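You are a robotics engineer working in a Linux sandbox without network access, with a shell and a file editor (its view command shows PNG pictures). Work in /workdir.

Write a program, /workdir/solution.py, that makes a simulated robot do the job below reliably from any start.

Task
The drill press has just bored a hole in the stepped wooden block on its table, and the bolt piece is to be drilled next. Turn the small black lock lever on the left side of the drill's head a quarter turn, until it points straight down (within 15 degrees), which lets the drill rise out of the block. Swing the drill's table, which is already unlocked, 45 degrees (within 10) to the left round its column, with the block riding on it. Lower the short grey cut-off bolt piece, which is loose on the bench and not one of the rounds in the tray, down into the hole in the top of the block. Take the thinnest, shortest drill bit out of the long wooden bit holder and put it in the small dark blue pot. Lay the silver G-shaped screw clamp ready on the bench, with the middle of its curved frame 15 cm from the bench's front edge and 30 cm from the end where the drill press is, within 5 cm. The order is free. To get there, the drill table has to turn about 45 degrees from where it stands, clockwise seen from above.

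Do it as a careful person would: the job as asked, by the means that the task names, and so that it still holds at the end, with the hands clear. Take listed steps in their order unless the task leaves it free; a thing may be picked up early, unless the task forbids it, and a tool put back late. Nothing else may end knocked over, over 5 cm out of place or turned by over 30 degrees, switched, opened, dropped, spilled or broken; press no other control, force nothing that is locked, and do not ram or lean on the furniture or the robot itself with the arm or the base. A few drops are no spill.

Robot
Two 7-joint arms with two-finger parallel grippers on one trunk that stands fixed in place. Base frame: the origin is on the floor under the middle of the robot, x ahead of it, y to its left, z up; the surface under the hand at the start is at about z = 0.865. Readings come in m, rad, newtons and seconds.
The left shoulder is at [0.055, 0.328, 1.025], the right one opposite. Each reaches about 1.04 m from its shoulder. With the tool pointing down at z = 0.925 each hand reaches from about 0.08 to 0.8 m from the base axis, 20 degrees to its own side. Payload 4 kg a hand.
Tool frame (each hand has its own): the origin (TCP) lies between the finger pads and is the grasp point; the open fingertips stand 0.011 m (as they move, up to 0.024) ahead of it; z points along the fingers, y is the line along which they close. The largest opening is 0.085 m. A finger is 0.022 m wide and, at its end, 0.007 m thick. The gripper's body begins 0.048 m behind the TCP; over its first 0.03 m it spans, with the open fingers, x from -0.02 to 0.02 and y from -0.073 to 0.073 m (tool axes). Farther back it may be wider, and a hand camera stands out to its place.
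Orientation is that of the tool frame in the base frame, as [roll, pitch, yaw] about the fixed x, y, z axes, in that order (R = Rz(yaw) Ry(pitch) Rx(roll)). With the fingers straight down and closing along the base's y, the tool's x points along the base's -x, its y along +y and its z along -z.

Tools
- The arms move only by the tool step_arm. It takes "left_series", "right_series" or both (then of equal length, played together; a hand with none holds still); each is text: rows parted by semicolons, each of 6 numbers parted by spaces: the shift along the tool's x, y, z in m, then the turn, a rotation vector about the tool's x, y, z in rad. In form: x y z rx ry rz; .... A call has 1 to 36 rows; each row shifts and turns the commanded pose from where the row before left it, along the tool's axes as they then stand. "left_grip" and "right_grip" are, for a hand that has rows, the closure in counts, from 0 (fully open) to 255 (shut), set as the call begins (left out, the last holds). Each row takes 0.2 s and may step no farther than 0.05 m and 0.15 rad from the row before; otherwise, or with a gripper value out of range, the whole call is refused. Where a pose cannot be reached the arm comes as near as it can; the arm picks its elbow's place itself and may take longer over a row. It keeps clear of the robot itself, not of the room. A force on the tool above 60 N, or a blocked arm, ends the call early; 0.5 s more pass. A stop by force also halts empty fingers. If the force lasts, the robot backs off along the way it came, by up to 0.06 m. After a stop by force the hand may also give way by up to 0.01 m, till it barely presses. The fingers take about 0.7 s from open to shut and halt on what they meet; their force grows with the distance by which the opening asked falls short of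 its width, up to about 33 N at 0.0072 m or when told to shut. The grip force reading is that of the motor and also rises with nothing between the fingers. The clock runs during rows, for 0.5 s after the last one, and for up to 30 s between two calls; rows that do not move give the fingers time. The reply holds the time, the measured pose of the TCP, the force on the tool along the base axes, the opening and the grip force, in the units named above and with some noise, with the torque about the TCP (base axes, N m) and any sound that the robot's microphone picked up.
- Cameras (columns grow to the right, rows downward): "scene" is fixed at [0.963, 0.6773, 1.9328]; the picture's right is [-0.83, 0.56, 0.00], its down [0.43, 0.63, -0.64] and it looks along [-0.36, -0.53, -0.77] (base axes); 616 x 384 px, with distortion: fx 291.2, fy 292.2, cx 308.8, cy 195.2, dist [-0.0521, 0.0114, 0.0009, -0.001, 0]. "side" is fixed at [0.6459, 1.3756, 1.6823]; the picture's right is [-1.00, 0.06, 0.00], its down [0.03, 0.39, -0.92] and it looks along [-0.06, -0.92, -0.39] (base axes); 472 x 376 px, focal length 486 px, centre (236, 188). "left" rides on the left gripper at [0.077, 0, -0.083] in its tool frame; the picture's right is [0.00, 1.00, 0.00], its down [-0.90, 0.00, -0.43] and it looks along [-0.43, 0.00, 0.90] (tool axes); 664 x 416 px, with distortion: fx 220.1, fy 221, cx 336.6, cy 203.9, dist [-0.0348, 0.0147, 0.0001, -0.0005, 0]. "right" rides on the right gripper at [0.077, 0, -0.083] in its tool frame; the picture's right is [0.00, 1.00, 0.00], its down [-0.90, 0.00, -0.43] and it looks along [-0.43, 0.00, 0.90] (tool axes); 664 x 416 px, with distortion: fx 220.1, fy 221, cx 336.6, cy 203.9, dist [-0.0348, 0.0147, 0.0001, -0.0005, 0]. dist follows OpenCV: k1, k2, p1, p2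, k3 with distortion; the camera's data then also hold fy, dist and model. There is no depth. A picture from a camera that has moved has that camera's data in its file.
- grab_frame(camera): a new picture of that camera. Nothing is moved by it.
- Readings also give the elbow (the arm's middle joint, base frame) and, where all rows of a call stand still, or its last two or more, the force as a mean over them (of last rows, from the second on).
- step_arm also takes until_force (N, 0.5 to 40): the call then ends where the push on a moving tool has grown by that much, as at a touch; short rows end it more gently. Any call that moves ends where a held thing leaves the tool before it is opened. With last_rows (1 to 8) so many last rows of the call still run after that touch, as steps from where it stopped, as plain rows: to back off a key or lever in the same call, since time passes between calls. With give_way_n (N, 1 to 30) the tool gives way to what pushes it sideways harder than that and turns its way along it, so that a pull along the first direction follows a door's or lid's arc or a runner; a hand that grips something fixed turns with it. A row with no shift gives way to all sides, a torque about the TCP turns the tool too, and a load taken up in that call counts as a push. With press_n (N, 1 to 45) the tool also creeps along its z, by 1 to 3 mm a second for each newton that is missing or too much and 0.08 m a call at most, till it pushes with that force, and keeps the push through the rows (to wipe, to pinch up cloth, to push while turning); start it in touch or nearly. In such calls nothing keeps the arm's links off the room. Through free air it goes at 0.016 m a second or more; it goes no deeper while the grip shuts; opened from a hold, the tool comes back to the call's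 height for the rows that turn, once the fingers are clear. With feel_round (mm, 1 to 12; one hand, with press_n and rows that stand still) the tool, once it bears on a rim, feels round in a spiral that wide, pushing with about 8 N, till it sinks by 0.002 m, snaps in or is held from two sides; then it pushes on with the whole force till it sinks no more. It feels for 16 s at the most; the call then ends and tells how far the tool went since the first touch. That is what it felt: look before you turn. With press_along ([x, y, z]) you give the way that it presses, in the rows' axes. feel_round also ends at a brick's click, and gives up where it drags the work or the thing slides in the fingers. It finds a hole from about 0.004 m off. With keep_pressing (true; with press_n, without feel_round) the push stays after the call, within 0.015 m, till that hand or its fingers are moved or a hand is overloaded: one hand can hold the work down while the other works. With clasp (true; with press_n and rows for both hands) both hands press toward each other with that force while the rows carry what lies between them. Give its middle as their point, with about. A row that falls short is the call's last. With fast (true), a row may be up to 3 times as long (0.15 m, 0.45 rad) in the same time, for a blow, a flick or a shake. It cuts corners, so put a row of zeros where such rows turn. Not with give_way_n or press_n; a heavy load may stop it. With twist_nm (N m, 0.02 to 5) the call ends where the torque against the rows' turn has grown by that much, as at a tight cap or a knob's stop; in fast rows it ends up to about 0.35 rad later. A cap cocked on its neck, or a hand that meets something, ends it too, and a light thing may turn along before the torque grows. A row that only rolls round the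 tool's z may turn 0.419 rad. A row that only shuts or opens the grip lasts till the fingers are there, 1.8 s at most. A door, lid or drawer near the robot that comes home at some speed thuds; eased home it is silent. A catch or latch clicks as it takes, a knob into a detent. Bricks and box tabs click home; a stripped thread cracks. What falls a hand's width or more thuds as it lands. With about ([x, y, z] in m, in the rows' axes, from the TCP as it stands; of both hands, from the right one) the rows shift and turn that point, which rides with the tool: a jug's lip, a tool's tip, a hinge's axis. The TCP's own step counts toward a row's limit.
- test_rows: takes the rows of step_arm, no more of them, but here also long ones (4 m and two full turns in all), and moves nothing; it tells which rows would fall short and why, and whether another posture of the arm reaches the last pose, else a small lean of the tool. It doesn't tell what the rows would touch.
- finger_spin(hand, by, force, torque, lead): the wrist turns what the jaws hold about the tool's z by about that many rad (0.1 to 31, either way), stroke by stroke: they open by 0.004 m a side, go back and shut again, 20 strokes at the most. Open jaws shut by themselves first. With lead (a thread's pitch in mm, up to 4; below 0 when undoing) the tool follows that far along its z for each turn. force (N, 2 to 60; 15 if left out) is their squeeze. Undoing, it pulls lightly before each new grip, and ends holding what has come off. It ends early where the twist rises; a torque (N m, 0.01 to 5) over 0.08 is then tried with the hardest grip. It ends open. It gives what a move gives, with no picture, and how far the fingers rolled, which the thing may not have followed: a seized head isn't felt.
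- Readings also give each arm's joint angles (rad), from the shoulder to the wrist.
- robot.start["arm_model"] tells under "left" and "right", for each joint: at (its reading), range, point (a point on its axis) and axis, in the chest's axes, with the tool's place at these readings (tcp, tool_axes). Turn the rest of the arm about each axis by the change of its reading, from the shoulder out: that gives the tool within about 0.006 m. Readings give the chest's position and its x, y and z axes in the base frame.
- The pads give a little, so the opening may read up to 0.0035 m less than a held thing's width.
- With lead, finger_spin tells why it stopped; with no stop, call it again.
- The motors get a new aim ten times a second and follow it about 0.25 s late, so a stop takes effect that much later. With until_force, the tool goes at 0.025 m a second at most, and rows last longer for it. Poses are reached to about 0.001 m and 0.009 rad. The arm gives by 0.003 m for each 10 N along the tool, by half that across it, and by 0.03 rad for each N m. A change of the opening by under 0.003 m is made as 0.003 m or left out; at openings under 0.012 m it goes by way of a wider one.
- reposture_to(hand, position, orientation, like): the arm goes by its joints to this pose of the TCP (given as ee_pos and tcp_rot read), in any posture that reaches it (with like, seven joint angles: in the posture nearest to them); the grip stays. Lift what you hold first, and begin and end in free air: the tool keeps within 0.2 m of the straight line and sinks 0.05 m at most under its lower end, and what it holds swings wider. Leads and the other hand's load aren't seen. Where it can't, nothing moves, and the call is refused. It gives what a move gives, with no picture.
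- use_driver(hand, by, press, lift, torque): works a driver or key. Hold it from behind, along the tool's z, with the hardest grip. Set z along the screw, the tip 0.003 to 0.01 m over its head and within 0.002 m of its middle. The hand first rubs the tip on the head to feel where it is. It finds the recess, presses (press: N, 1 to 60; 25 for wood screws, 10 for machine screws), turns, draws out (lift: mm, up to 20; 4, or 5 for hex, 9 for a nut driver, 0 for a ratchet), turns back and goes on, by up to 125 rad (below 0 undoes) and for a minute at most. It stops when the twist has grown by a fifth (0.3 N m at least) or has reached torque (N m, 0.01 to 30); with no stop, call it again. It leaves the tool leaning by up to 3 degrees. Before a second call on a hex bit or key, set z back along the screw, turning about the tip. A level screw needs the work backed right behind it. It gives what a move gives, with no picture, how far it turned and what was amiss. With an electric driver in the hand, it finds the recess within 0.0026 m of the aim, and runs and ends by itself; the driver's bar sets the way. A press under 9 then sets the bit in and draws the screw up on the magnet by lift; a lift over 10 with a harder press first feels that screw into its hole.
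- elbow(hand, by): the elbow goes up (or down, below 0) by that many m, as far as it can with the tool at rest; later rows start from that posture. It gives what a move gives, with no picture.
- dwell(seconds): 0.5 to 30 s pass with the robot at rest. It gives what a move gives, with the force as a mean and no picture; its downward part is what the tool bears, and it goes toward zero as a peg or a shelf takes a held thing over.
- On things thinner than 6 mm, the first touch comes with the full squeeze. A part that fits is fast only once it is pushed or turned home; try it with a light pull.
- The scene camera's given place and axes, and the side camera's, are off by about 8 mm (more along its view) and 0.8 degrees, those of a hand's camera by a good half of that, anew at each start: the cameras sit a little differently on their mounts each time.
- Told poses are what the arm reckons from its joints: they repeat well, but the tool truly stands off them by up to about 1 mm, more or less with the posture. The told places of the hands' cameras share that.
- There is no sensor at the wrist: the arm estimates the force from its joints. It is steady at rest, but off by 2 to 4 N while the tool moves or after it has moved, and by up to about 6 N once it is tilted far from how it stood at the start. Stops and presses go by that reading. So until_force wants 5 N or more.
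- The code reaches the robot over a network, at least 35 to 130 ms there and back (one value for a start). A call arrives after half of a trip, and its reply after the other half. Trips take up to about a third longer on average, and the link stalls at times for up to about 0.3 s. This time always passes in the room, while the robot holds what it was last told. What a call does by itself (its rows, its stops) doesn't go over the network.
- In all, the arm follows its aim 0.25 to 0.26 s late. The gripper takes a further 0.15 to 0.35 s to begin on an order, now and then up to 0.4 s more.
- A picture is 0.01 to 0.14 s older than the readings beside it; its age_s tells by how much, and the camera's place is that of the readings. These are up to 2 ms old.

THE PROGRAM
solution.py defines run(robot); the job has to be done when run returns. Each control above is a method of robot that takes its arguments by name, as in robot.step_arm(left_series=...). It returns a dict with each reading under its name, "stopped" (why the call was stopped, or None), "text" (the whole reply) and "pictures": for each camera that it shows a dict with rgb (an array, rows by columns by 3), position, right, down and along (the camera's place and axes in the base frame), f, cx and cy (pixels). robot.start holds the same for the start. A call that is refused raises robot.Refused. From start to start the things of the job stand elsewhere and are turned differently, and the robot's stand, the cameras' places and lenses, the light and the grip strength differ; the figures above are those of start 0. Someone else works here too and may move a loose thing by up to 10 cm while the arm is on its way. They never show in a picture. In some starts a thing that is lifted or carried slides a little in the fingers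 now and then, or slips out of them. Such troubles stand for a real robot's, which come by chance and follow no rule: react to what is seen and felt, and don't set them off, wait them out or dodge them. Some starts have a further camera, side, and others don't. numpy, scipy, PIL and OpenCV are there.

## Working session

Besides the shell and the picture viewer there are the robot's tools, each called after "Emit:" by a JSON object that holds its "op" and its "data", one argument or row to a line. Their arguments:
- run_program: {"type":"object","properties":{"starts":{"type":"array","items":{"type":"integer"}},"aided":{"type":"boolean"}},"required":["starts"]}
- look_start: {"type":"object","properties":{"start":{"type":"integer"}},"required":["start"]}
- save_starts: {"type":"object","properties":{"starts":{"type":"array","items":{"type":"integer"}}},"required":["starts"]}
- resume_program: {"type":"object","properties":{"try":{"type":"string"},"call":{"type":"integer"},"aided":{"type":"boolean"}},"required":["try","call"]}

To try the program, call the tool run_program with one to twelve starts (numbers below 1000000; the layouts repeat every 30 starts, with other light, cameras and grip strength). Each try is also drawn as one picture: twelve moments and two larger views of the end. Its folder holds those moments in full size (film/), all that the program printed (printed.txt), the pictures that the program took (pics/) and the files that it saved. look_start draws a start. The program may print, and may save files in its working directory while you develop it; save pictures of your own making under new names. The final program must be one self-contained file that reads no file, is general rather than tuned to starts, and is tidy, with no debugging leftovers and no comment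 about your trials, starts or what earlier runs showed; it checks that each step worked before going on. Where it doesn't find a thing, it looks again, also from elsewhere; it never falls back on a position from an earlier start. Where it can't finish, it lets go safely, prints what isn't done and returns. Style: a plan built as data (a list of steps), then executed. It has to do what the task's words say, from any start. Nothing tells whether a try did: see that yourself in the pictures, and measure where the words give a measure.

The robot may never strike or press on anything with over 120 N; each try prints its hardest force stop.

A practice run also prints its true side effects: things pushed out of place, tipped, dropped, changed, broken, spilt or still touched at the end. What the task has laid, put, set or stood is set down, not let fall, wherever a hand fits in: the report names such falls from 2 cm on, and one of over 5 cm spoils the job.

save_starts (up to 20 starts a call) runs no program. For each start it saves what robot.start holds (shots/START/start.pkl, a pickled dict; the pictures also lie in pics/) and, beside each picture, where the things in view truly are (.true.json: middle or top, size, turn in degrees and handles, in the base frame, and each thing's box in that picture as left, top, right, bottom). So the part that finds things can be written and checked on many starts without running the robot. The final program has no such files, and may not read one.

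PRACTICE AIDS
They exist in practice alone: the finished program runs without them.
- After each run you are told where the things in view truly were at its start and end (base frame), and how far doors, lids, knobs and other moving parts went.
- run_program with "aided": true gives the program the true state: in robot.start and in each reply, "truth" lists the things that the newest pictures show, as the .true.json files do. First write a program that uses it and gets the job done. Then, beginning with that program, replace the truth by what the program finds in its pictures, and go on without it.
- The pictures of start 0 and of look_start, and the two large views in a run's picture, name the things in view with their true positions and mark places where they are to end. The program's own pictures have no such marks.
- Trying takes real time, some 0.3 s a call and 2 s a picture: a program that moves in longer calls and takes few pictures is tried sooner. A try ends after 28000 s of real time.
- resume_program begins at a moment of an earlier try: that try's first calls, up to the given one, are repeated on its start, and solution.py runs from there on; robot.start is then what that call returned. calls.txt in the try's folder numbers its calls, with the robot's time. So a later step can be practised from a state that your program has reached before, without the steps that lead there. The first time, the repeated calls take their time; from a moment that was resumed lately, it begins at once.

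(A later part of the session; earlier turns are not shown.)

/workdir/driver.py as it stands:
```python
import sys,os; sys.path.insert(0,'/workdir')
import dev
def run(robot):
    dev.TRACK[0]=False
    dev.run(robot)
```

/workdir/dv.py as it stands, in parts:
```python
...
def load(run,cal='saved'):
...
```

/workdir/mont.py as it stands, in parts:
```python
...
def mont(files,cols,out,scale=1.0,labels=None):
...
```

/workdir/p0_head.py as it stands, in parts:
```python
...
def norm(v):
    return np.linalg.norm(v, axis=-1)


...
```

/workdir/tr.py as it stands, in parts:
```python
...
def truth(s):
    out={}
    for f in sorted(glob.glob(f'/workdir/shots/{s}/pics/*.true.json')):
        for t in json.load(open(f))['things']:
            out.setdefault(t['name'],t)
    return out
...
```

Emit:
{"op": "run_program", "data": {
  "starts": [98,99,101,102,103]
}}

```text
start 98: the program ran to its end; ended at 494 s after 240 calls; force stops 0; side effects: none; picture: runs/048_start98/film.png
truly, at the start (base frame, m): quill lock lever middle [0.61, -0.203, 1.272], turned to 90.0 degrees (shut 0.0, open 90.0); drill table middle [0.676, -0.247, 0.978], turned to 0.0 degrees (shut 0.0, open 60.0); cut-off bolt piece middle [0.294, -0.138, 0.878], turned 105.0 degrees; holding block bore top [0.652, -0.261, 1.009], turned -90.0 degrees; 3 mm drill bit middle [0.91, 0.486, 0.903], turned 30.0 degrees; dip pot middle [0.821, 0.024, 0.89], turned 24.0 degrees; rusty screw clamp middle [0.552, 0.195, 0.877], turned -90.0 degrees; workbench top [0.65, 0.59, 0.865], turned -90.0 degrees; stop button middle [0.592, -0.285, 1.289], slid to -0.0 (shut 0.0, open 0.004); start button middle [0.589, -0.247, 1.289], slid to -0.0 (shut 0.0, open 0.004); chuck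 sleeve middle [0.652, -0.261, 1.155], turned to 0.0 degrees (shut -290.0, open 700.0); 9.5 mm drill bit middle [0.652, -0.261, 1.089], turned -90.0 degrees; speed dial middle [0.582, -0.267, 1.319], turned to -0.0 degrees (shut 0.0, open 220.0); chuck collar middle [0.652, -0.261, 1.179], turned to -0.0 degrees (shut 0.0, open 360.0); vice screw middle [0.57, 0.419, 0.908], turned to -0.0 degrees (shut -4200.0, open 3540.0); quill middle [0.652, -0.261, 1.256], slid to -0.0 (shut -0.036, open 0.014)
truly, at the end (base frame, m): quill lock lever middle [0.635, -0.201, 1.247], turned to -0.0 degrees (shut 0.0, open 90.0); drill table middle [0.708, -0.174, 0.978], turned to 44.7 degrees (shut 0.0, open 60.0); holding block bore top [0.681, -0.168, 1.009], turned -137.0 degrees; dip pot middle [0.821, 0.024, 0.89], turned 24.0 degrees; rusty screw clamp middle [0.34, -0.03, 0.877], turned -90.0 degrees; workbench top [0.65, 0.59, 0.865], turned -90.0 degrees; vice jaw middle [0.57, 0.51, 0.897], slid to -0.0 (shut -0.035, open 0.03); drill vice middle [0.57, 0.497, 0.893], turned -90.0 degrees; vice screw middle [0.57, 0.419, 0.908], turned to -0.0 degrees (shut -4200.0, open 3540.0)
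truly, parts that move: quill lock lever turns from 0 (shut) to 90 (open) degrees: 90 at the start, -0 to 90 on the way, -0 at the end; drill table turns from 0 (shut) to 60 (open) degrees: 0 at the start, 0 to 44.7 on the way, 44.7 at the end; stop button slides from 0 (shut) to 4 (open) mm: -0 at the start, -0 to -0 on the way, -0 at the end; start button slides from 0 (shut) to 4 (open) mm: -0 at the start, -0 to -0 on the way, -0 at the end; chuck sleeve turns from -290 (shut) to 700 (open) degrees: 0 at the start, 0 to 0 on the way, 0 at the end; speed dial turns from 0 (shut) to 220 (open) degrees: -0 at the start, -0 to -0 on the way, -0 at the end; chuck collar turns from 0 (shut) to 360 (open) degrees: -0 at the start, -0 to -0 on the way, -0 at the end; vice screw turns from -4200 (shut) to 3540 (open) degrees: -0 at the start, -0 to -0 on the way, -0 at the end
put the bit in the pot: the bit slipped out of the fingers
The job is done.

start 99: the program ran to its end; ended at 526 s after 246 calls; force stops 0; side effects: none; picture: runs/048_start99/film.png
truly, at the start (base frame, m): quill lock lever middle [0.61, -0.203, 1.272], turned to 90.0 degrees (shut 0.0, open 90.0); drill table middle [0.676, -0.247, 0.978], turned to 0.0 degrees (shut 0.0, open 60.0); cut-off bolt piece middle [0.283, -0.041, 0.878], turned -143.0 degrees; holding block bore top [0.652, -0.261, 1.009], turned -90.0 degrees; 3 mm drill bit middle [0.91, 0.486, 0.903], turned 30.0 degrees; dip pot middle [1.022, 0.116, 0.89], turned 74.0 degrees; rusty screw clamp middle [0.552, 0.195, 0.877], turned -90.0 degrees; workbench top [0.65, 0.59, 0.865], turned -90.0 degrees; start button middle [0.589, -0.247, 1.289], slid to -0.0 (shut 0.0, open 0.004); chuck sleeve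 middle [0.652, -0.261, 1.155], turned to 0.0 degrees (shut -290.0, open 700.0); 9.5 mm drill bit middle [0.652, -0.261, 1.089], turned -90.0 degrees; speed dial middle [0.582, -0.267, 1.319], turned to -0.0 degrees (shut 0.0, open 220.0); chuck collar middle [0.652, -0.261, 1.179], turned to -0.0 degrees (shut 0.0, open 360.0); vice screw middle [0.57, 0.419, 0.908], turned to -0.0 degrees (shut -4200.0, open 3540.0); quill middle [0.652, -0.261, 1.256], slid to -0.0 (shut -0.036, open 0.014); split holding block middle [0.652, -0.255, 1.01], turned -90.0 degrees
truly, at the end (base frame, m): quill lock lever middle [0.635, -0.201, 1.247], turned to -0.0 degrees (shut 0.0, open 90.0); drill table middle [0.708, -0.174, 0.978], turned to 44.7 degrees (shut 0.0, open 60.0); holding block bore top [0.683, -0.169, 1.009], turned -134.0 degrees; dip pot middle [1.022, 0.116, 0.89], turned 74.0 degrees; rusty screw clamp middle [0.34, -0.038, 0.877], turned -90.0 degrees; workbench top [0.65, 0.59, 0.865], turned -90.0 degrees; pine offcut middle [0.55, 0.74, 0.875], turned -78.0 degrees; pine packer middle [0.64, 0.73, 0.881], turned -98.0 degrees; vice jaw middle [0.57, 0.51, 0.897], slid to -0.0 (shut -0.035, open 0.03); drill vice middle [0.57, 0.497, 0.893], turned -90.0 degrees; pine strip middle [0.72, 0.75, 0.871], turned -86.0 degrees; vice screw middle [0.57, 0.419, 0.908], turned to -0.0 degrees (shut -4200.0, open 3540.0); feed handle middle [0.692, -0.343, 1.298], turned to -121.3 degrees (shut -122.0, open 48.0)
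truly, parts that move: quill lock lever turns from 0 (shut) to 90 (open) degrees: 90 at the start, -0 to 90 on the way, -0 at the end; drill table turns from 0 (shut) to 60 (open) degrees: 0 at the start, 0 to 44.7 on the way, 44.7 at the end; start button slides from 0 (shut) to 4 (open) mm: -0 at the start, -0 to -0 on the way, -0 at the end; chuck sleeve turns from -290 (shut) to 700 (open) degrees: 0 at the start, 0 to 0 on the way, 0 at the end; speed dial turns from 0 (shut) to 220 (open) degrees: -0 at the start, -0 to -0 on the way, -0 at the end; chuck collar turns from 0 (shut) to 360 (open) degrees: -0 at the start, -0 to -0 on the way, -0 at the end; vice screw turns from -4200 (shut) to 3540 (open) degrees: -0 at the start, -0 to -0 on the way, -0 at the end; quill slides from -36 (shut) to 14 (open) mm: -0 at the start, -36 to -0 on the way, -36 at the end
lower the bolt into the hole: the bolt slipped out of the fingers
The job is done.

start 101: the program ran to its end; ended at 495 s after 256 calls; force stops 0; side effects: none; picture: runs/048_start101/film.png
truly, at the start (base frame, m): quill lock lever middle [0.66, -0.353, 1.272], turned to 90.0 degrees (shut 0.0, open 90.0); drill table middle [0.726, -0.397, 0.978], turned to 0.0 degrees (shut 0.0, open 60.0); cut-off bolt piece middle [0.593, -0.157, 0.878], turned -41.0 degrees; holding block bore top [0.702, -0.411, 1.009], turned -90.0 degrees; dip pot middle [0.866, -0.015, 0.89], turned -172.0 degrees; rusty screw clamp middle [0.602, 0.045, 0.877], turned -90.0 degrees; workbench top [0.7, 0.44, 0.865], turned -90.0 degrees; start button middle [0.639, -0.397, 1.289], slid to -0.0 (shut 0.0, open 0.004); stop button middle [0.642, -0.435, 1.289], slid to -0.0 (shut 0.0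, open 0.004); speed dial middle [0.632, -0.417, 1.319], turned to -0.0 degrees (shut 0.0, open 220.0); chuck sleeve middle [0.702, -0.411, 1.155], turned to 0.0 degrees (shut -290.0, open 700.0); vice screw middle [0.62, 0.269, 0.908], turned to -0.0 degrees (shut -4200.0, open 3540.0); 9.5 mm drill bit middle [0.702, -0.411, 1.089], turned -90.0 degrees; vice jaw middle [0.62, 0.36, 0.897], slid to -0.0 (shut -0.035, open 0.03); chuck collar middle [0.702, -0.411, 1.179], turned to -0.0 degrees (shut 0.0, open 360.0); drill vice middle [0.62, 0.347, 0.893], turned -90.0 degrees
truly, at the end (base frame, m): quill lock lever middle [0.685, -0.351, 1.247], turned to -0.0 degrees (shut 0.0, open 90.0); drill table middle [0.759, -0.323, 0.978], turned to 45.4 degrees (shut 0.0, open 60.0); holding block bore top [0.726, -0.318, 1.009], turned -139.0 degrees; 3 mm drill bit middle [0.88, -0.014, 0.898], turned 16.0 degrees; dip pot middle [0.866, -0.015, 0.89], turned -172.0 degrees; rusty screw clamp middle [0.391, -0.185, 0.877], turned -89.0 degrees; workbench top [0.7, 0.44, 0.865], turned -90.0 degrees; stop button middle [0.642, -0.435, 1.289], slid to -0.0 (shut 0.0, open 0.004); pine offcut middle [0.6, 0.59, 0.875], turned -78.0 degrees; speed dial middle [0.632, -0.417, 1.319], turned to -0.0 degrees (shut 0.0, open 220.0); start button middle [0.639, -0.397, 1.289], slid to -0.0 (shut 0.0, open 0.004); chuck sleeve middle [0.702, -0.411, 1.191], turned to 0.0 degrees (shut -290.0, open 700.0); chuck collar middle [0.702, -0.411, 1.215], turned to -0.0 degrees (shut 0.0, open 360.0); 9.5 mm drill bit middle [0.702, -0.411, 1.125], turned -90.0 degrees; feed handle middle [0.742, -0.493, 1.298], turned to -121.3 degrees (shut -122.0, open 48.0); pine packer middle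 [0.69, 0.58, 0.881], turned -98.0 degrees
truly, parts that move: quill lock lever turns from 0 (shut) to 90 (open) degrees: 90 at the start, -0 to 90 on the way, -0 at the end; drill table turns from 0 (shut) to 60 (open) degrees: 0 at the start, 0 to 45.4 on the way, 45.4 at the end; start button slides from 0 (shut) to 4 (open) mm: -0 at the start, -0 to -0 on the way, -0 at the end; stop button slides from 0 (shut) to 4 (open) mm: -0 at the start, -0 to -0 on the way, -0 at the end; speed dial turns from 0 (shut) to 220 (open) degrees: -0 at the start, -0 to -0 on the way, -0 at the end; chuck sleeve turns from -290 (shut) to 700 (open) degrees: 0 at the start, 0 to 0 on the way, 0 at the end; vice screw turns from -4200 (shut) to 3540 (open) degrees: -0 at the start, -0 to -0 on the way, -0 at the end; vice jaw slides from -35 (shut) to 30 (open) mm: -0 at the start, -0 to -0 on the way, -0 at the end
put the bit in the pot: the bit slipped out of the fingers
put the bit in the pot: the bit slipped out of the fingers
The job is done.

start 102: the program ran to its end; ended at 451 s after 222 calls; force stops 0; side effects: none; picture: runs/048_start102/film.png
truly, at the start (base frame, m): quill lock lever middle [0.61, -0.203, 1.272], turned to 90.0 degrees (shut 0.0, open 90.0); drill table middle [0.676, -0.247, 0.978], turned to 0.0 degrees (shut 0.0, open 60.0); cut-off bolt piece middle [0.475, -0.062, 0.878], turned 25.0 degrees; holding block bore top [0.652, -0.261, 1.009], turned -90.0 degrees; 3 mm drill bit middle [0.91, 0.486, 0.903], turned 30.0 degrees; dip pot middle [0.678, 0.19, 0.89], turned -100.0 degrees; rusty screw clamp middle [0.552, 0.195, 0.877], turned -90.0 degrees; workbench top [0.65, 0.59, 0.865], turned -90.0 degrees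; chuck sleeve middle [0.652, -0.261, 1.155], turned to 0.0 degrees (shut -290.0, open 700.0); 9.5 mm drill bit middle [0.652, -0.261, 1.089], turned -90.0 degrees; chuck collar middle [0.652, -0.261, 1.179], turned to -0.0 degrees (shut 0.0, open 360.0); vice screw middle [0.57, 0.419, 0.908], turned to -0.0 degrees (shut -4200.0, open 3540.0); quill middle [0.652, -0.261, 1.256], slid to -0.0 (shut -0.036, open 0.014); split holding block middle [0.652, -0.255, 1.01], turned -90.0 degrees; clamp pad middle [0.515, 0.184, 0.877], slid to 0.0 (shut -0.034, open 0.058); vice jaw middle [0.57, 0.51, 0.897], slid to -0.0 (shut -0.035, open 0.03)
truly, at the end (base frame, m): quill lock lever middle [0.635, -0.201, 1.247], turned to -0.0 degrees (shut 0.0, open 90.0); drill table middle [0.709, -0.173, 0.978], turned to 45.6 degrees (shut 0.0, open 60.0); holding block bore top [0.685, -0.165, 1.009], turned -138.0 degrees; dip pot middle [0.678, 0.19, 0.89], turned -100.0 degrees; rusty screw clamp middle [0.342, -0.039, 0.877], turned -90.0 degrees; workbench top [0.65, 0.59, 0.865], turned -90.0 degrees; pine offcut middle [0.55, 0.74, 0.875], turned -78.0 degrees; vice jaw middle [0.57, 0.51, 0.897], slid to -0.0 (shut -0.035, open 0.03); drill vice middle [0.57, 0.497, 0.893], turned -90.0 degrees; vice screw middle [0.57, 0.419, 0.908], turned to -0.0 degrees (shut -4200.0, open 3540.0); pine packer middle [0.64, 0.73, 0.881], turned -98.0 degrees
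truly, parts that move: quill lock lever turns from 0 (shut) to 90 (open) degrees: 90 at the start, -0 to 90 on the way, -0 at the end; drill table turns from 0 (shut) to 60 (open) degrees: 0 at the start, 0 to 45.6 on the way, 45.6 at the end; chuck sleeve turns from -290 (shut) to 700 (open) degrees: 0 at the start, 0 to 0 on the way, 0 at the end; chuck collar turns from 0 (shut) to 360 (open) degrees: -0 at the start, -0 to -0 on the way, -0 at the end; vice screw turns from -4200 (shut) to 3540 (open) degrees: -0 at the start, -0 to -0 on the way, -0 at the end; quill slides from -36 (shut) to 14 (open) mm: -0 at the start, -36 to -0 on the way, -36 at the end; clamp pad slides from -34 (shut) to 58 (open) mm: 0 at the start, 0 to 0 on the way, 0 at the end; vice jaw slides from -35 (shut) to 30 (open) mm: -0 at the start, -0 to -0 on the way, -0 at the end
The job is done.

start 103: the program ran to its end; ended at 445 s after 216 calls; force stops 0; side effects: none; picture: runs/048_start103/film.png
truly, at the start (base frame, m): quill lock lever middle [0.61, -0.303, 1.272], turned to 90.0 degrees (shut 0.0, open 90.0); drill table middle [0.676, -0.347, 0.978], turned to 0.0 degrees (shut 0.0, open 60.0); cut-off bolt piece middle [0.349, -0.202, 0.878], turned -71.0 degrees; holding block bore top [0.652, -0.361, 1.009], turned -90.0 degrees; dip pot middle [0.816, -0.09, 0.89], turned -26.0 degrees; rusty screw clamp middle [0.552, 0.095, 0.877], turned -90.0 degrees; workbench top [0.65, 0.49, 0.865], turned -90.0 degrees; start button middle [0.589, -0.347, 1.289], slid to -0.0 (shut 0.0, open 0.004); stop button middle [0.592, -0.385, 1.289], slid to -0.0 (shut 0.0, open 0.004); chuck sleeve middle [0.652, -0.361, 1.155], turned to 0.0 degrees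 (shut -290.0, open 700.0); 9.5 mm drill bit middle [0.652, -0.361, 1.089], turned -90.0 degrees; chuck collar middle [0.652, -0.361, 1.179], turned to -0.0 degrees (shut 0.0, open 360.0); speed dial middle [0.582, -0.367, 1.319], turned to -0.0 degrees (shut 0.0, open 220.0); vice screw middle [0.57, 0.319, 0.908], turned to -0.0 degrees (shut -4200.0, open 3540.0); split holding block middle [0.652, -0.355, 1.01], turned -90.0 degrees; quill middle [0.652, -0.361, 1.256], slid to -0.0 (shut -0.036, open 0.014)
truly, at the end (base frame, m): quill lock lever middle [0.635, -0.301, 1.247], turned to -0.0 degrees (shut 0.0, open 90.0); drill table middle [0.708, -0.274, 0.978], turned to 44.5 degrees (shut 0.0, open 60.0); cut-off bolt piece middle [0.679, -0.267, 1.023], turned -20.0 degrees; holding block bore top [0.679, -0.266, 1.009], turned -136.0 degrees; dip pot middle [0.816, -0.09, 0.89], turned -26.0 degrees; rusty screw clamp middle [0.339, -0.138, 0.877], turned -90.0 degrees; workbench top [0.65, 0.49, 0.865], turned -90.0 degrees; pine offcut middle [0.55, 0.64, 0.875], turned -78.0 degrees; stop button middle [0.592, -0.385, 1.289], slid to -0.0 (shut 0.0, open 0.004); speed dial middle [0.582, -0.367, 1.319], turned to -0.0 degrees (shut 0.0, open 220.0); start button middle [0.589, -0.347, 1.289], slid to -0.0 (shut 0.0, open 0.004); feed handle middle [0.692, -0.443, 1.298], turned to -121.3 degrees (shut -122.0, open 48.0); chuck sleeve middle [0.652, -0.361, 1.191], turned to 0.0 degrees (shut -290.0, open 700.0); chuck collar middle [0.652, -0.361, 1.215], turned to -0.0 degrees (shut 0.0, open 360.0); 9.5 mm drill bit middle [0.652, -0.361, 1.125], turned -90.0 degrees; pine packer middle [0.64, 0.63, 0.881], turned -98.0 degrees
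truly, parts that move: quill lock lever turns from 0 (shut) to 90 (open) degrees: 90 at the start, -0 to 90 on the way, -0 at the end; drill table turns from 0 (shut) to 60 (open) degrees: 0 at the start, 0 to 44.5 on the way, 44.5 at the end; start button slides from 0 (shut) to 4 (open) mm: -0 at the start, -0 to -0 on the way, -0 at the end; stop button slides from 0 (shut) to 4 (open) mm: -0 at the start, -0 to -0 on the way, -0 at the end; chuck sleeve turns from -290 (shut) to 700 (open) degrees: 0 at the start, 0 to 0 on the way, 0 at the end; chuck collar turns from 0 (shut) to 360 (open) degrees: -0 at the start, -0 to -0 on the way, -0 at the end; speed dial turns from 0 (shut) to 220 (open) degrees: -0 at the start, -0 to -0 on the way, -0 at the end; vice screw turns from -4200 (shut) to 3540 (open) degrees: -0 at the start, -0 to -0 on the way, -0 at the end
The job is done.
```

```bash
cd /workdir && ls runs/048_start98 runs/048_start98/film; ls runs/048_start98/pics | grep png | tr '\n' ' '; echo; sed -n 1,5p runs/048_start98/calls.txt; cat mont.py
```

```text
runs/048_start98:
calls.txt
film
film.png
pics
printed.txt
solution.py

runs/048_start98/film:
00_0s.png
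01_29s.png
02_56s.png
03_94s.png
04_114s.png
05_147s.png
06_198s.png
07_240s.png
08_289s.png
09_345s.png
10_430s.png
11_494s.png
000_left.png 000_right.png 000_scene.png 000_side.png 002_left.png 004_right.png 016_left.png 021_left.png 026_left.png 031_left.png 038_right.png 043_right.png 048_right.png 056_left.png 061_left.png 081_left.png 086_left.png 094_right.png 099_right.png 116_left.png 120_left.png 126_left.png 129_left.png 136_left.png 152_left.png 157_left.png 161_left.png 165_left.png 170_left.png 174_left.png 180_left.png 183_left.png 193_left.png 198_left.png 204_left.png 207_left.png 217_left.png 224_left.png 228_left.png 236_left.png 240_left.png 247_left.png 250_left.png 268_right.png 273_right.png 
1 1.1 s dwell
2 1.2 s grab_frame
3 2.4 s dwell
4 2.5 s grab_frame
5 4.9 s step_arm
import sys,cv2,numpy as np
def mont(files,cols,out,scale=1.0,labels=None):
    ims=[cv2.imread(f) if isinstance(f,str) else f for f in files]
    ims=[cv2.resize(i,None,fx=scale,fy=scale,interpolation=cv2.INTER_CUBIC if scale>1 else cv2.INTER_AREA) if scale!=1 else i.copy() for i in ims]
    h=max(i.shape[0] for i in ims); w=max(i.shape[1] for i in ims)
    rows=(len(ims)+cols-1)//cols
    M=np.zeros((rows*h,cols*w,3),np.uint8)
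    for k,i in enumerate(ims):
        lab=labels[k] if labels else (files[k][-32:] if isinstance(files[k],str) else '')
        cv2.putText(i,str(lab),(3,12),cv2.FONT_HERSHEY_SIMPLEX,0.4,(0,255,255),1)
        M[k//cols*h:k//cols*h+i.shape[0],k%cols*w:k%cols*w+i.shape[1]]=i
    cv2.imwrite(out,M)
if __name__=='__main__':
    mont(sys.argv[4:],int(sys.argv[2]),sys.argv[1],float(sys.argv[3]))
```

View /workdir/runs/048_start98/film.png

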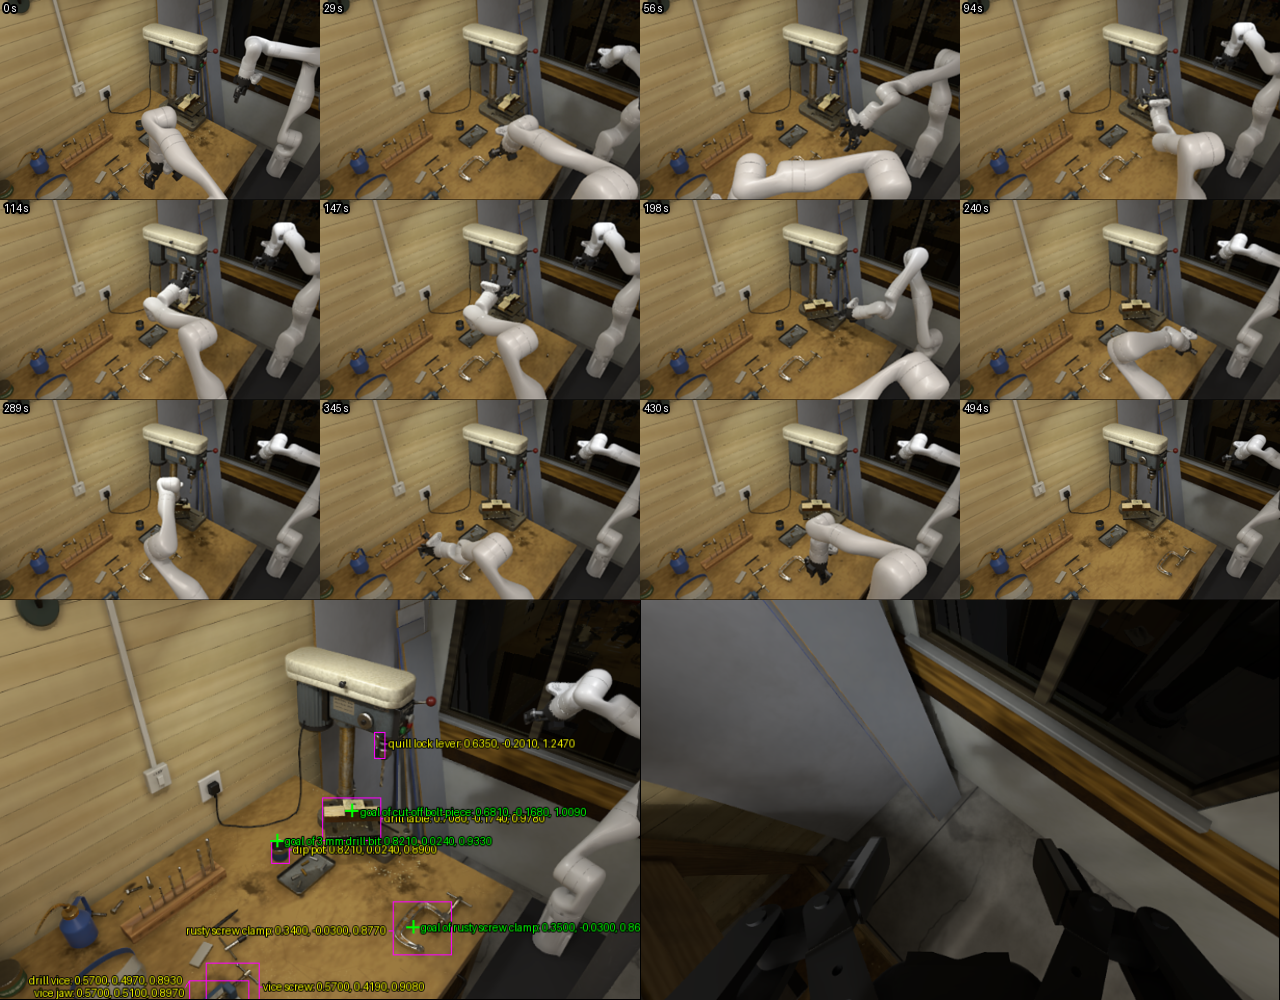

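```bash
cd /workdir && ls runs/048_start98/pics | head -12; cat runs/048_start98/pics/228_left.json | head -c 700; echo; cat tr.py
```

```text
000_left.json
000_left.png
000_right.json
000_right.png
000_scene.json
000_scene.png
000_side.json
000_side.png
002_left.json
002_left.png
004_right.json
004_right.png
{"position": [0.7465, 0.094, 1.1356], "right": [-0.6982, -0.7159, 0.0018], "down": [-0.6885, 0.6709, -0.2752], "along": [0.1958, -0.1934, -0.9614], "f": 220.1, "cx": 336.6, "cy": 203.9, "fy": 221.0, "dist": [-0.0348, 0.0147, 0.0001, -0.0005, 0], "model": "radial", "age_s": 0.099}
import json,glob,pickle,numpy as np
def truth(s):
    out={}
    for f in sorted(glob.glob(f'/workdir/shots/{s}/pics/*.true.json')):
        for t in json.load(open(f))['things']:
            out.setdefault(t['name'],t)
    return out
def start(s): return pickle.load(open(f'/workdir/shots/{s}/start.pkl','rb'))
```

```bash
cd /workdir && cat > vf.py <<'E'
"""vf.py RUN [start=potx,poty ...]: the program's last close pictures of the hole and the pot"""
import sys,glob,json,cv2,numpy as np,tr
from mont import mont
run=sys.argv[1]; over=dict(a.split('=') for a in sys.argv[2:])
ims=[];labs=[]
for d in sorted(glob.glob(f'runs/{run}_start*'),key=lambda d:int(d.split('start')[1])):
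    n=int(d.split('start')[1]); T=tr.truth(n%30); w=np.array(T['workbench']['top'])
    pot=np.array(T['dip pot']['centre'],float)
    if str(n) in over: pot[:2]=list(map(float,over[str(n)].split(',')))
    hole=np.array([w[0]+0.033,w[1]-0.757,1.033])
    for name,p,size in (('hole',hole,0.04),('pot',pot+[0,0,0.01],0.05)):
        got=[]
        for f in sorted(glob.glob(d+'/pics/*.json'),key=lambda f:int(f.split('/')[-1].split('_')[0])):
            if 'left' not in f and 'right' not in f: continue
            c=json.load(open(f)); v=p-c['position']; l=np.array([v@c['right'],v@c['down'],v@c['along']])
            if np.linalg.norm(v)<0.4 and l[2]>0.93*np.linalg.norm(v):
                u=l[:2]/l[2]*c['f']+[c['cx'],c['cy']]; r=int(size/l[2]*c['f'])
                im=cv2.getRectSubPix(cv2.imread(f[:-4]+'png'),(2*r,2*r),tuple(map(float,u)))
                im=cv2.resize(im,(230,230),interpolation=cv2.INTER_CUBIC)
                if name=='pot': im=(255*(im/255.)**0.6).astype(np.uint8)
                got.append((im,'%d %s %s'%(n,name,f.split('/')[-1][:-5])))
        for im,l in ([(np.zeros((230,230,3),np.uint8),'')]*2+got)[-2:]: ims.append(im); labs.append(l)
mont(ims,4,'v.png',1,labs)
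E
python3 vf.py 048
```

```text
(no output)
```

View /workdir/v.png

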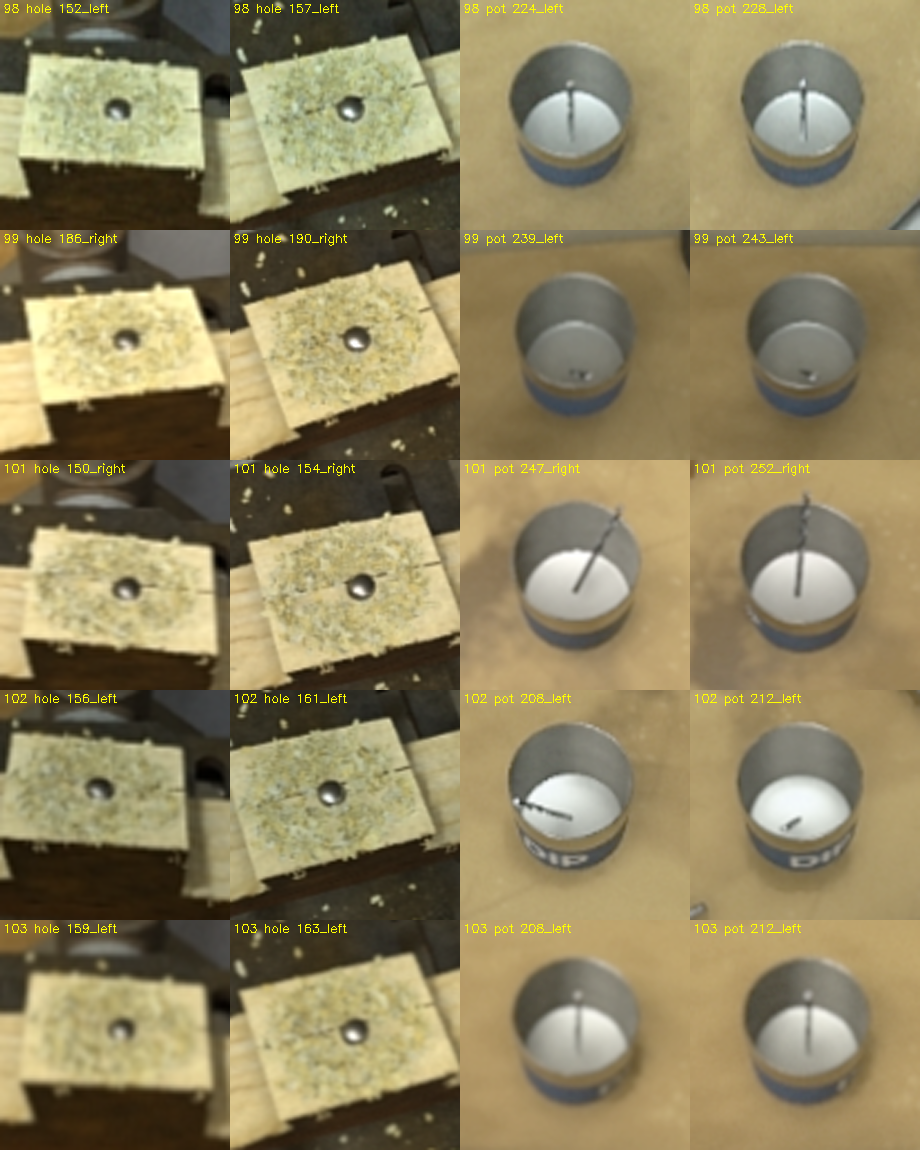

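```bash
cd /workdir && ls runs/048_start101/pics | grep png | tr '\n' ' '; python3 - <<'E'
from mont import mont
import glob
F=lambda s,a,b:[f for f in sorted(glob.glob(f'runs/048_start{s}/pics/*.png')) if a<=int(f.split('/')[-1][:3])<=b]
fs=F(98,180,217); print(fs)
mont(fs,3,'v.png',0.75)
E
```

```text
000_left.png 000_right.png 000_scene.png 000_side.png 002_left.png 004_right.png 018_left.png 023_left.png 028_left.png 032_left.png 040_right.png 045_right.png 050_right.png 058_left.png 063_left.png 081_left.png 085_left.png 092_right.png 097_right.png 112_right.png 117_right.png 123_right.png 126_right.png 133_right.png 150_right.png 154_right.png 159_right.png 163_right.png 167_right.png 172_right.png 181_left.png 184_left.png 194_left.png 198_left.png 204_left.png 207_left.png 217_left.png 221_left.png 227_left.png 230_left.png 239_left.png 247_right.png 252_right.png 259_right.png 263_right.png 269_right.png 272_right.png 287_right.png 291_right.png ['runs/048_start98/pics/180_left.png', 'runs/048_start98/pics/183_left.png', 'runs/048_start98/pics/193_left.png', 'runs/048_start98/pics/198_left.png', 'runs/048_start98/pics/204_left.png', 'runs/048_start98/pics/207_left.png', 'runs/048_start98/pics/217_left.png']
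```

View /workdir/v.png

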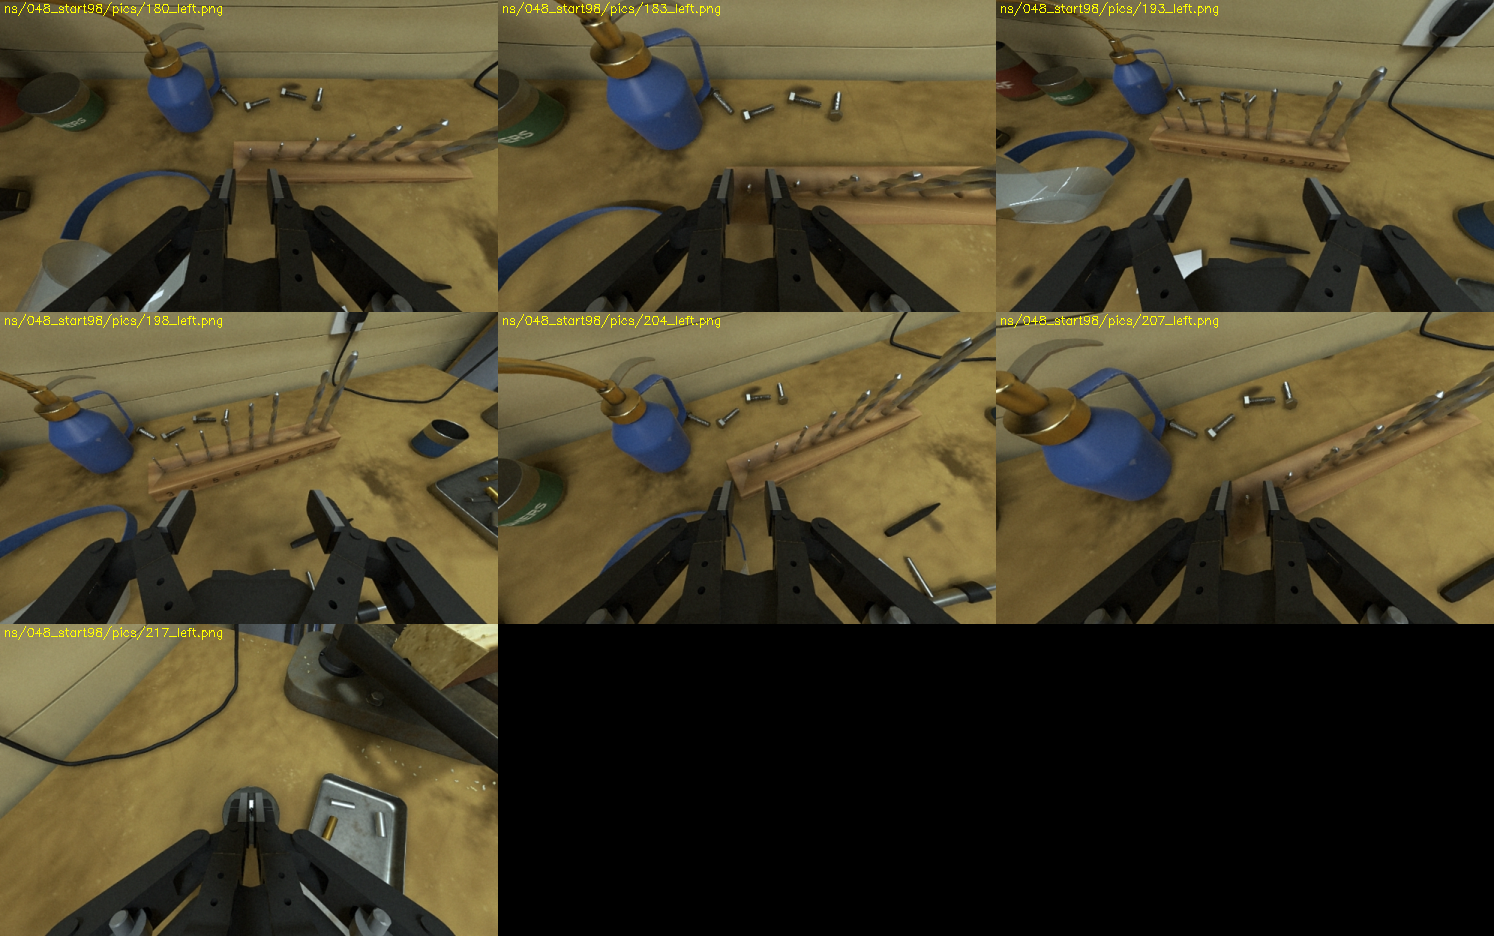

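```bash
cd /workdir && sed -n 181,192p runs/048_start98/calls.txt; echo; sed -n 182,192p runs/048_start101/calls.txt; sed -n 205,214p runs/048_start101/calls.txt; cp solution.py old/final_048.py; cp driver.py solution.py; echo '[]' > drops.json
```

```text
181 383.8 s step_arm
182 385.4 s step_arm
183 386.7 s step_arm
184 389.6 s step_arm
185 390.7 s dwell
186 390.8 s grab_frame
187 392.1 s step_arm
188 394.6 s step_arm
189 397.5 s step_arm
190 398.4 s step_arm
191 400.0 s step_arm
192 401.1 s dwell

182 367.6 s step_arm
183 369.3 s step_arm
184 370.4 s dwell
185 370.4 s grab_frame
186 373.4 s step_arm
187 374.2 s step_arm
188 375.2 s dwell
189 375.3 s grab_frame
190 382.3 s step_arm
191 384.5 s step_arm
192 385.3 s step_arm
205 406.0 s grab_frame
206 407.2 s step_arm
207 409.0 s step_arm
208 415.9 s step_arm
209 417.5 s step_arm
210 422.4 s step_arm
211 424.5 s step_arm
212 425.6 s dwell
213 425.6 s grab_frame
214 427.6 s step_arm
```

Emit:
{"op": "run_program", "data": {
  "starts": [98,101],
  "aided": true
}}

```text
start 98: the program ran to its end; ended at 495 s after 239 calls; force stops 0; side effects: none; picture: runs/049_start98/film.png
truly, at the start (base frame, m): quill lock lever middle [0.61, -0.203, 1.272], turned to 90.0 degrees (shut 0.0, open 90.0); drill table middle [0.676, -0.247, 0.978], turned to 0.0 degrees (shut 0.0, open 60.0); cut-off bolt piece middle [0.294, -0.138, 0.878], turned 105.0 degrees; holding block bore top [0.652, -0.261, 1.009], turned -90.0 degrees; 3 mm drill bit middle [0.91, 0.486, 0.903], turned 30.0 degrees; dip pot middle [0.821, 0.024, 0.89], turned 24.0 degrees; rusty screw clamp middle [0.552, 0.195, 0.877], turned -90.0 degrees; workbench top [0.65, 0.59, 0.865], turned -90.0 degrees; stop button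 middle [0.592, -0.285, 1.289], slid to -0.0 (shut 0.0, open 0.004); start button middle [0.589, -0.247, 1.289], slid to -0.0 (shut 0.0, open 0.004); chuck sleeve middle [0.652, -0.261, 1.155], turned to 0.0 degrees (shut -290.0, open 700.0); 9.5 mm drill bit middle [0.652, -0.261, 1.089], turned -90.0 degrees; speed dial middle [0.582, -0.267, 1.319], turned to -0.0 degrees (shut 0.0, open 220.0); chuck collar middle [0.652, -0.261, 1.179], turned to -0.0 degrees (shut 0.0, open 360.0); vice screw middle [0.57, 0.419, 0.908], turned to -0.0 degrees (shut -4200.0, open 3540.0); quill middle [0.652, -0.261, 1.256], slid to -0.0 (shut -0.036, open 0.014)
truly, at the end (base frame, m): quill lock lever middle [0.635, -0.201, 1.247], turned to -0.0 degrees (shut 0.0, open 90.0); drill table middle [0.708, -0.173, 0.978], turned to 45.0 degrees (shut 0.0, open 60.0); holding block bore top [0.681, -0.167, 1.009], turned -137.0 degrees; dip pot middle [0.821, 0.024, 0.89], turned 24.0 degrees; rusty screw clamp middle [0.34, -0.037, 0.877], turned -90.0 degrees; workbench top [0.65, 0.59, 0.865], turned -90.0 degrees; vice jaw middle [0.57, 0.51, 0.897], slid to -0.0 (shut -0.035, open 0.03); drill vice middle [0.57, 0.497, 0.893], turned -90.0 degrees; vice screw middle [0.57, 0.419, 0.908], turned to -0.0 degrees (shut -4200.0, open 3540.0)
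truly, parts that move: quill lock lever turns from 0 (shut) to 90 (open) degrees: 90 at the start, -0 to 90 on the way, -0 at the end; drill table turns from 0 (shut) to 60 (open) degrees: 0 at the start, 0 to 45 on the way, 45 at the end; stop button slides from 0 (shut) to 4 (open) mm: -0 at the start, -0 to -0 on the way, -0 at the end; start button slides from 0 (shut) to 4 (open) mm: -0 at the start, -0 to -0 on the way, -0 at the end; chuck sleeve turns from -290 (shut) to 700 (open) degrees: 0 at the start, 0 to 0 on the way, 0 at the end; speed dial turns from 0 (shut) to 220 (open) degrees: -0 at the start, -0 to -0 on the way, -0 at the end; chuck collar turns from 0 (shut) to 360 (open) degrees: -0 at the start, -0 to -0 on the way, -0 at the end; vice screw turns from -4200 (shut) to 3540 (open) degrees: -0 at the start, -0 to -0 on the way, -0 at the end
put the bit in the pot: the bit slipped out of the fingers
undone []

start 101: the program ran to its end; ended at 438 s after 215 calls; force stops 0; side effects: none; picture: runs/049_start101/film.png
truly, at the start (base frame, m): quill lock lever middle [0.66, -0.353, 1.272], turned to 90.0 degrees (shut 0.0, open 90.0); drill table middle [0.726, -0.397, 0.978], turned to 0.0 degrees (shut 0.0, open 60.0); cut-off bolt piece middle [0.593, -0.157, 0.878], turned -41.0 degrees; holding block bore top [0.702, -0.411, 1.009], turned -90.0 degrees; dip pot middle [0.866, -0.015, 0.89], turned -172.0 degrees; rusty screw clamp middle [0.602, 0.045, 0.877], turned -90.0 degrees; workbench top [0.7, 0.44, 0.865], turned -90.0 degrees; start button middle [0.639, -0.397, 1.289], slid to -0.0 (shut 0.0, open 0.004); stop button middle [0.642, -0.435, 1.289], slid to -0.0 (shut 0.0, open 0.004); speed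 dial middle [0.632, -0.417, 1.319], turned to -0.0 degrees (shut 0.0, open 220.0); chuck sleeve middle [0.702, -0.411, 1.155], turned to 0.0 degrees (shut -290.0, open 700.0); vice screw middle [0.62, 0.269, 0.908], turned to -0.0 degrees (shut -4200.0, open 3540.0); 9.5 mm drill bit middle [0.702, -0.411, 1.089], turned -90.0 degrees; vice jaw middle [0.62, 0.36, 0.897], slid to -0.0 (shut -0.035, open 0.03); chuck collar middle [0.702, -0.411, 1.179], turned to -0.0 degrees (shut 0.0, open 360.0); drill vice middle [0.62, 0.347, 0.893], turned -90.0 degrees
truly, at the end (base frame, m): quill lock lever middle [0.684, -0.351, 1.247], turned to 0.6 degrees (shut 0.0, open 90.0); drill table middle [0.759, -0.323, 0.978], turned to 45.2 degrees (shut 0.0, open 60.0); holding block bore top [0.727, -0.321, 1.009], turned -141.0 degrees; dip pot middle [0.866, -0.015, 0.89], turned -172.0 degrees; rusty screw clamp middle [0.392, -0.181, 0.877], turned -89.0 degrees; workbench top [0.7, 0.44, 0.865], turned -90.0 degrees; stop button middle [0.642, -0.435, 1.289], slid to -0.0 (shut 0.0, open 0.004); speed dial middle [0.632, -0.417, 1.319], turned to -0.0 degrees (shut 0.0, open 220.0); start button middle [0.639, -0.397, 1.289], slid to -0.0 (shut 0.0, open 0.004); pine offcut middle [0.6, 0.59, 0.875], turned -78.0 degrees; chuck sleeve middle [0.702, -0.411, 1.191], turned to 0.0 degrees (shut -290.0, open 700.0); chuck collar middle [0.702, -0.411, 1.215], turned to -0.0 degrees (shut 0.0, open 360.0); 9.5 mm drill bit middle [0.702, -0.411, 1.125], turned -90.0 degrees; feed handle middle [0.742, -0.493, 1.298], turned to -121.3 degrees (shut -122.0, open 48.0); quill middle [0.702, -0.411, 1.292], slid to -0.036 (shut -0.036, open 0.014); pine packer middle [0.69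, 0.58, 0.881], turned -98.0 degrees
truly, parts that move: quill lock lever turns from 0 (shut) to 90 (open) degrees: 90 at the start, 0.6 to 90 on the way, 0.6 at the end; drill table turns from 0 (shut) to 60 (open) degrees: 0 at the start, 0 to 45.2 on the way, 45.2 at the end; start button slides from 0 (shut) to 4 (open) mm: -0 at the start, -0 to -0 on the way, -0 at the end; stop button slides from 0 (shut) to 4 (open) mm: -0 at the start, -0 to -0 on the way, -0 at the end; speed dial turns from 0 (shut) to 220 (open) degrees: -0 at the start, -0 to -0 on the way, -0 at the end; chuck sleeve turns from -290 (shut) to 700 (open) degrees: 0 at the start, 0 to 0 on the way, 0 at the end; vice screw turns from -4200 (shut) to 3540 (open) degrees: -0 at the start, -0 to -0 on the way, -0 at the end; vice jaw slides from -35 (shut) to 30 (open) mm: -0 at the start, -0 to -0 on the way, -0 at the end
undone []
```

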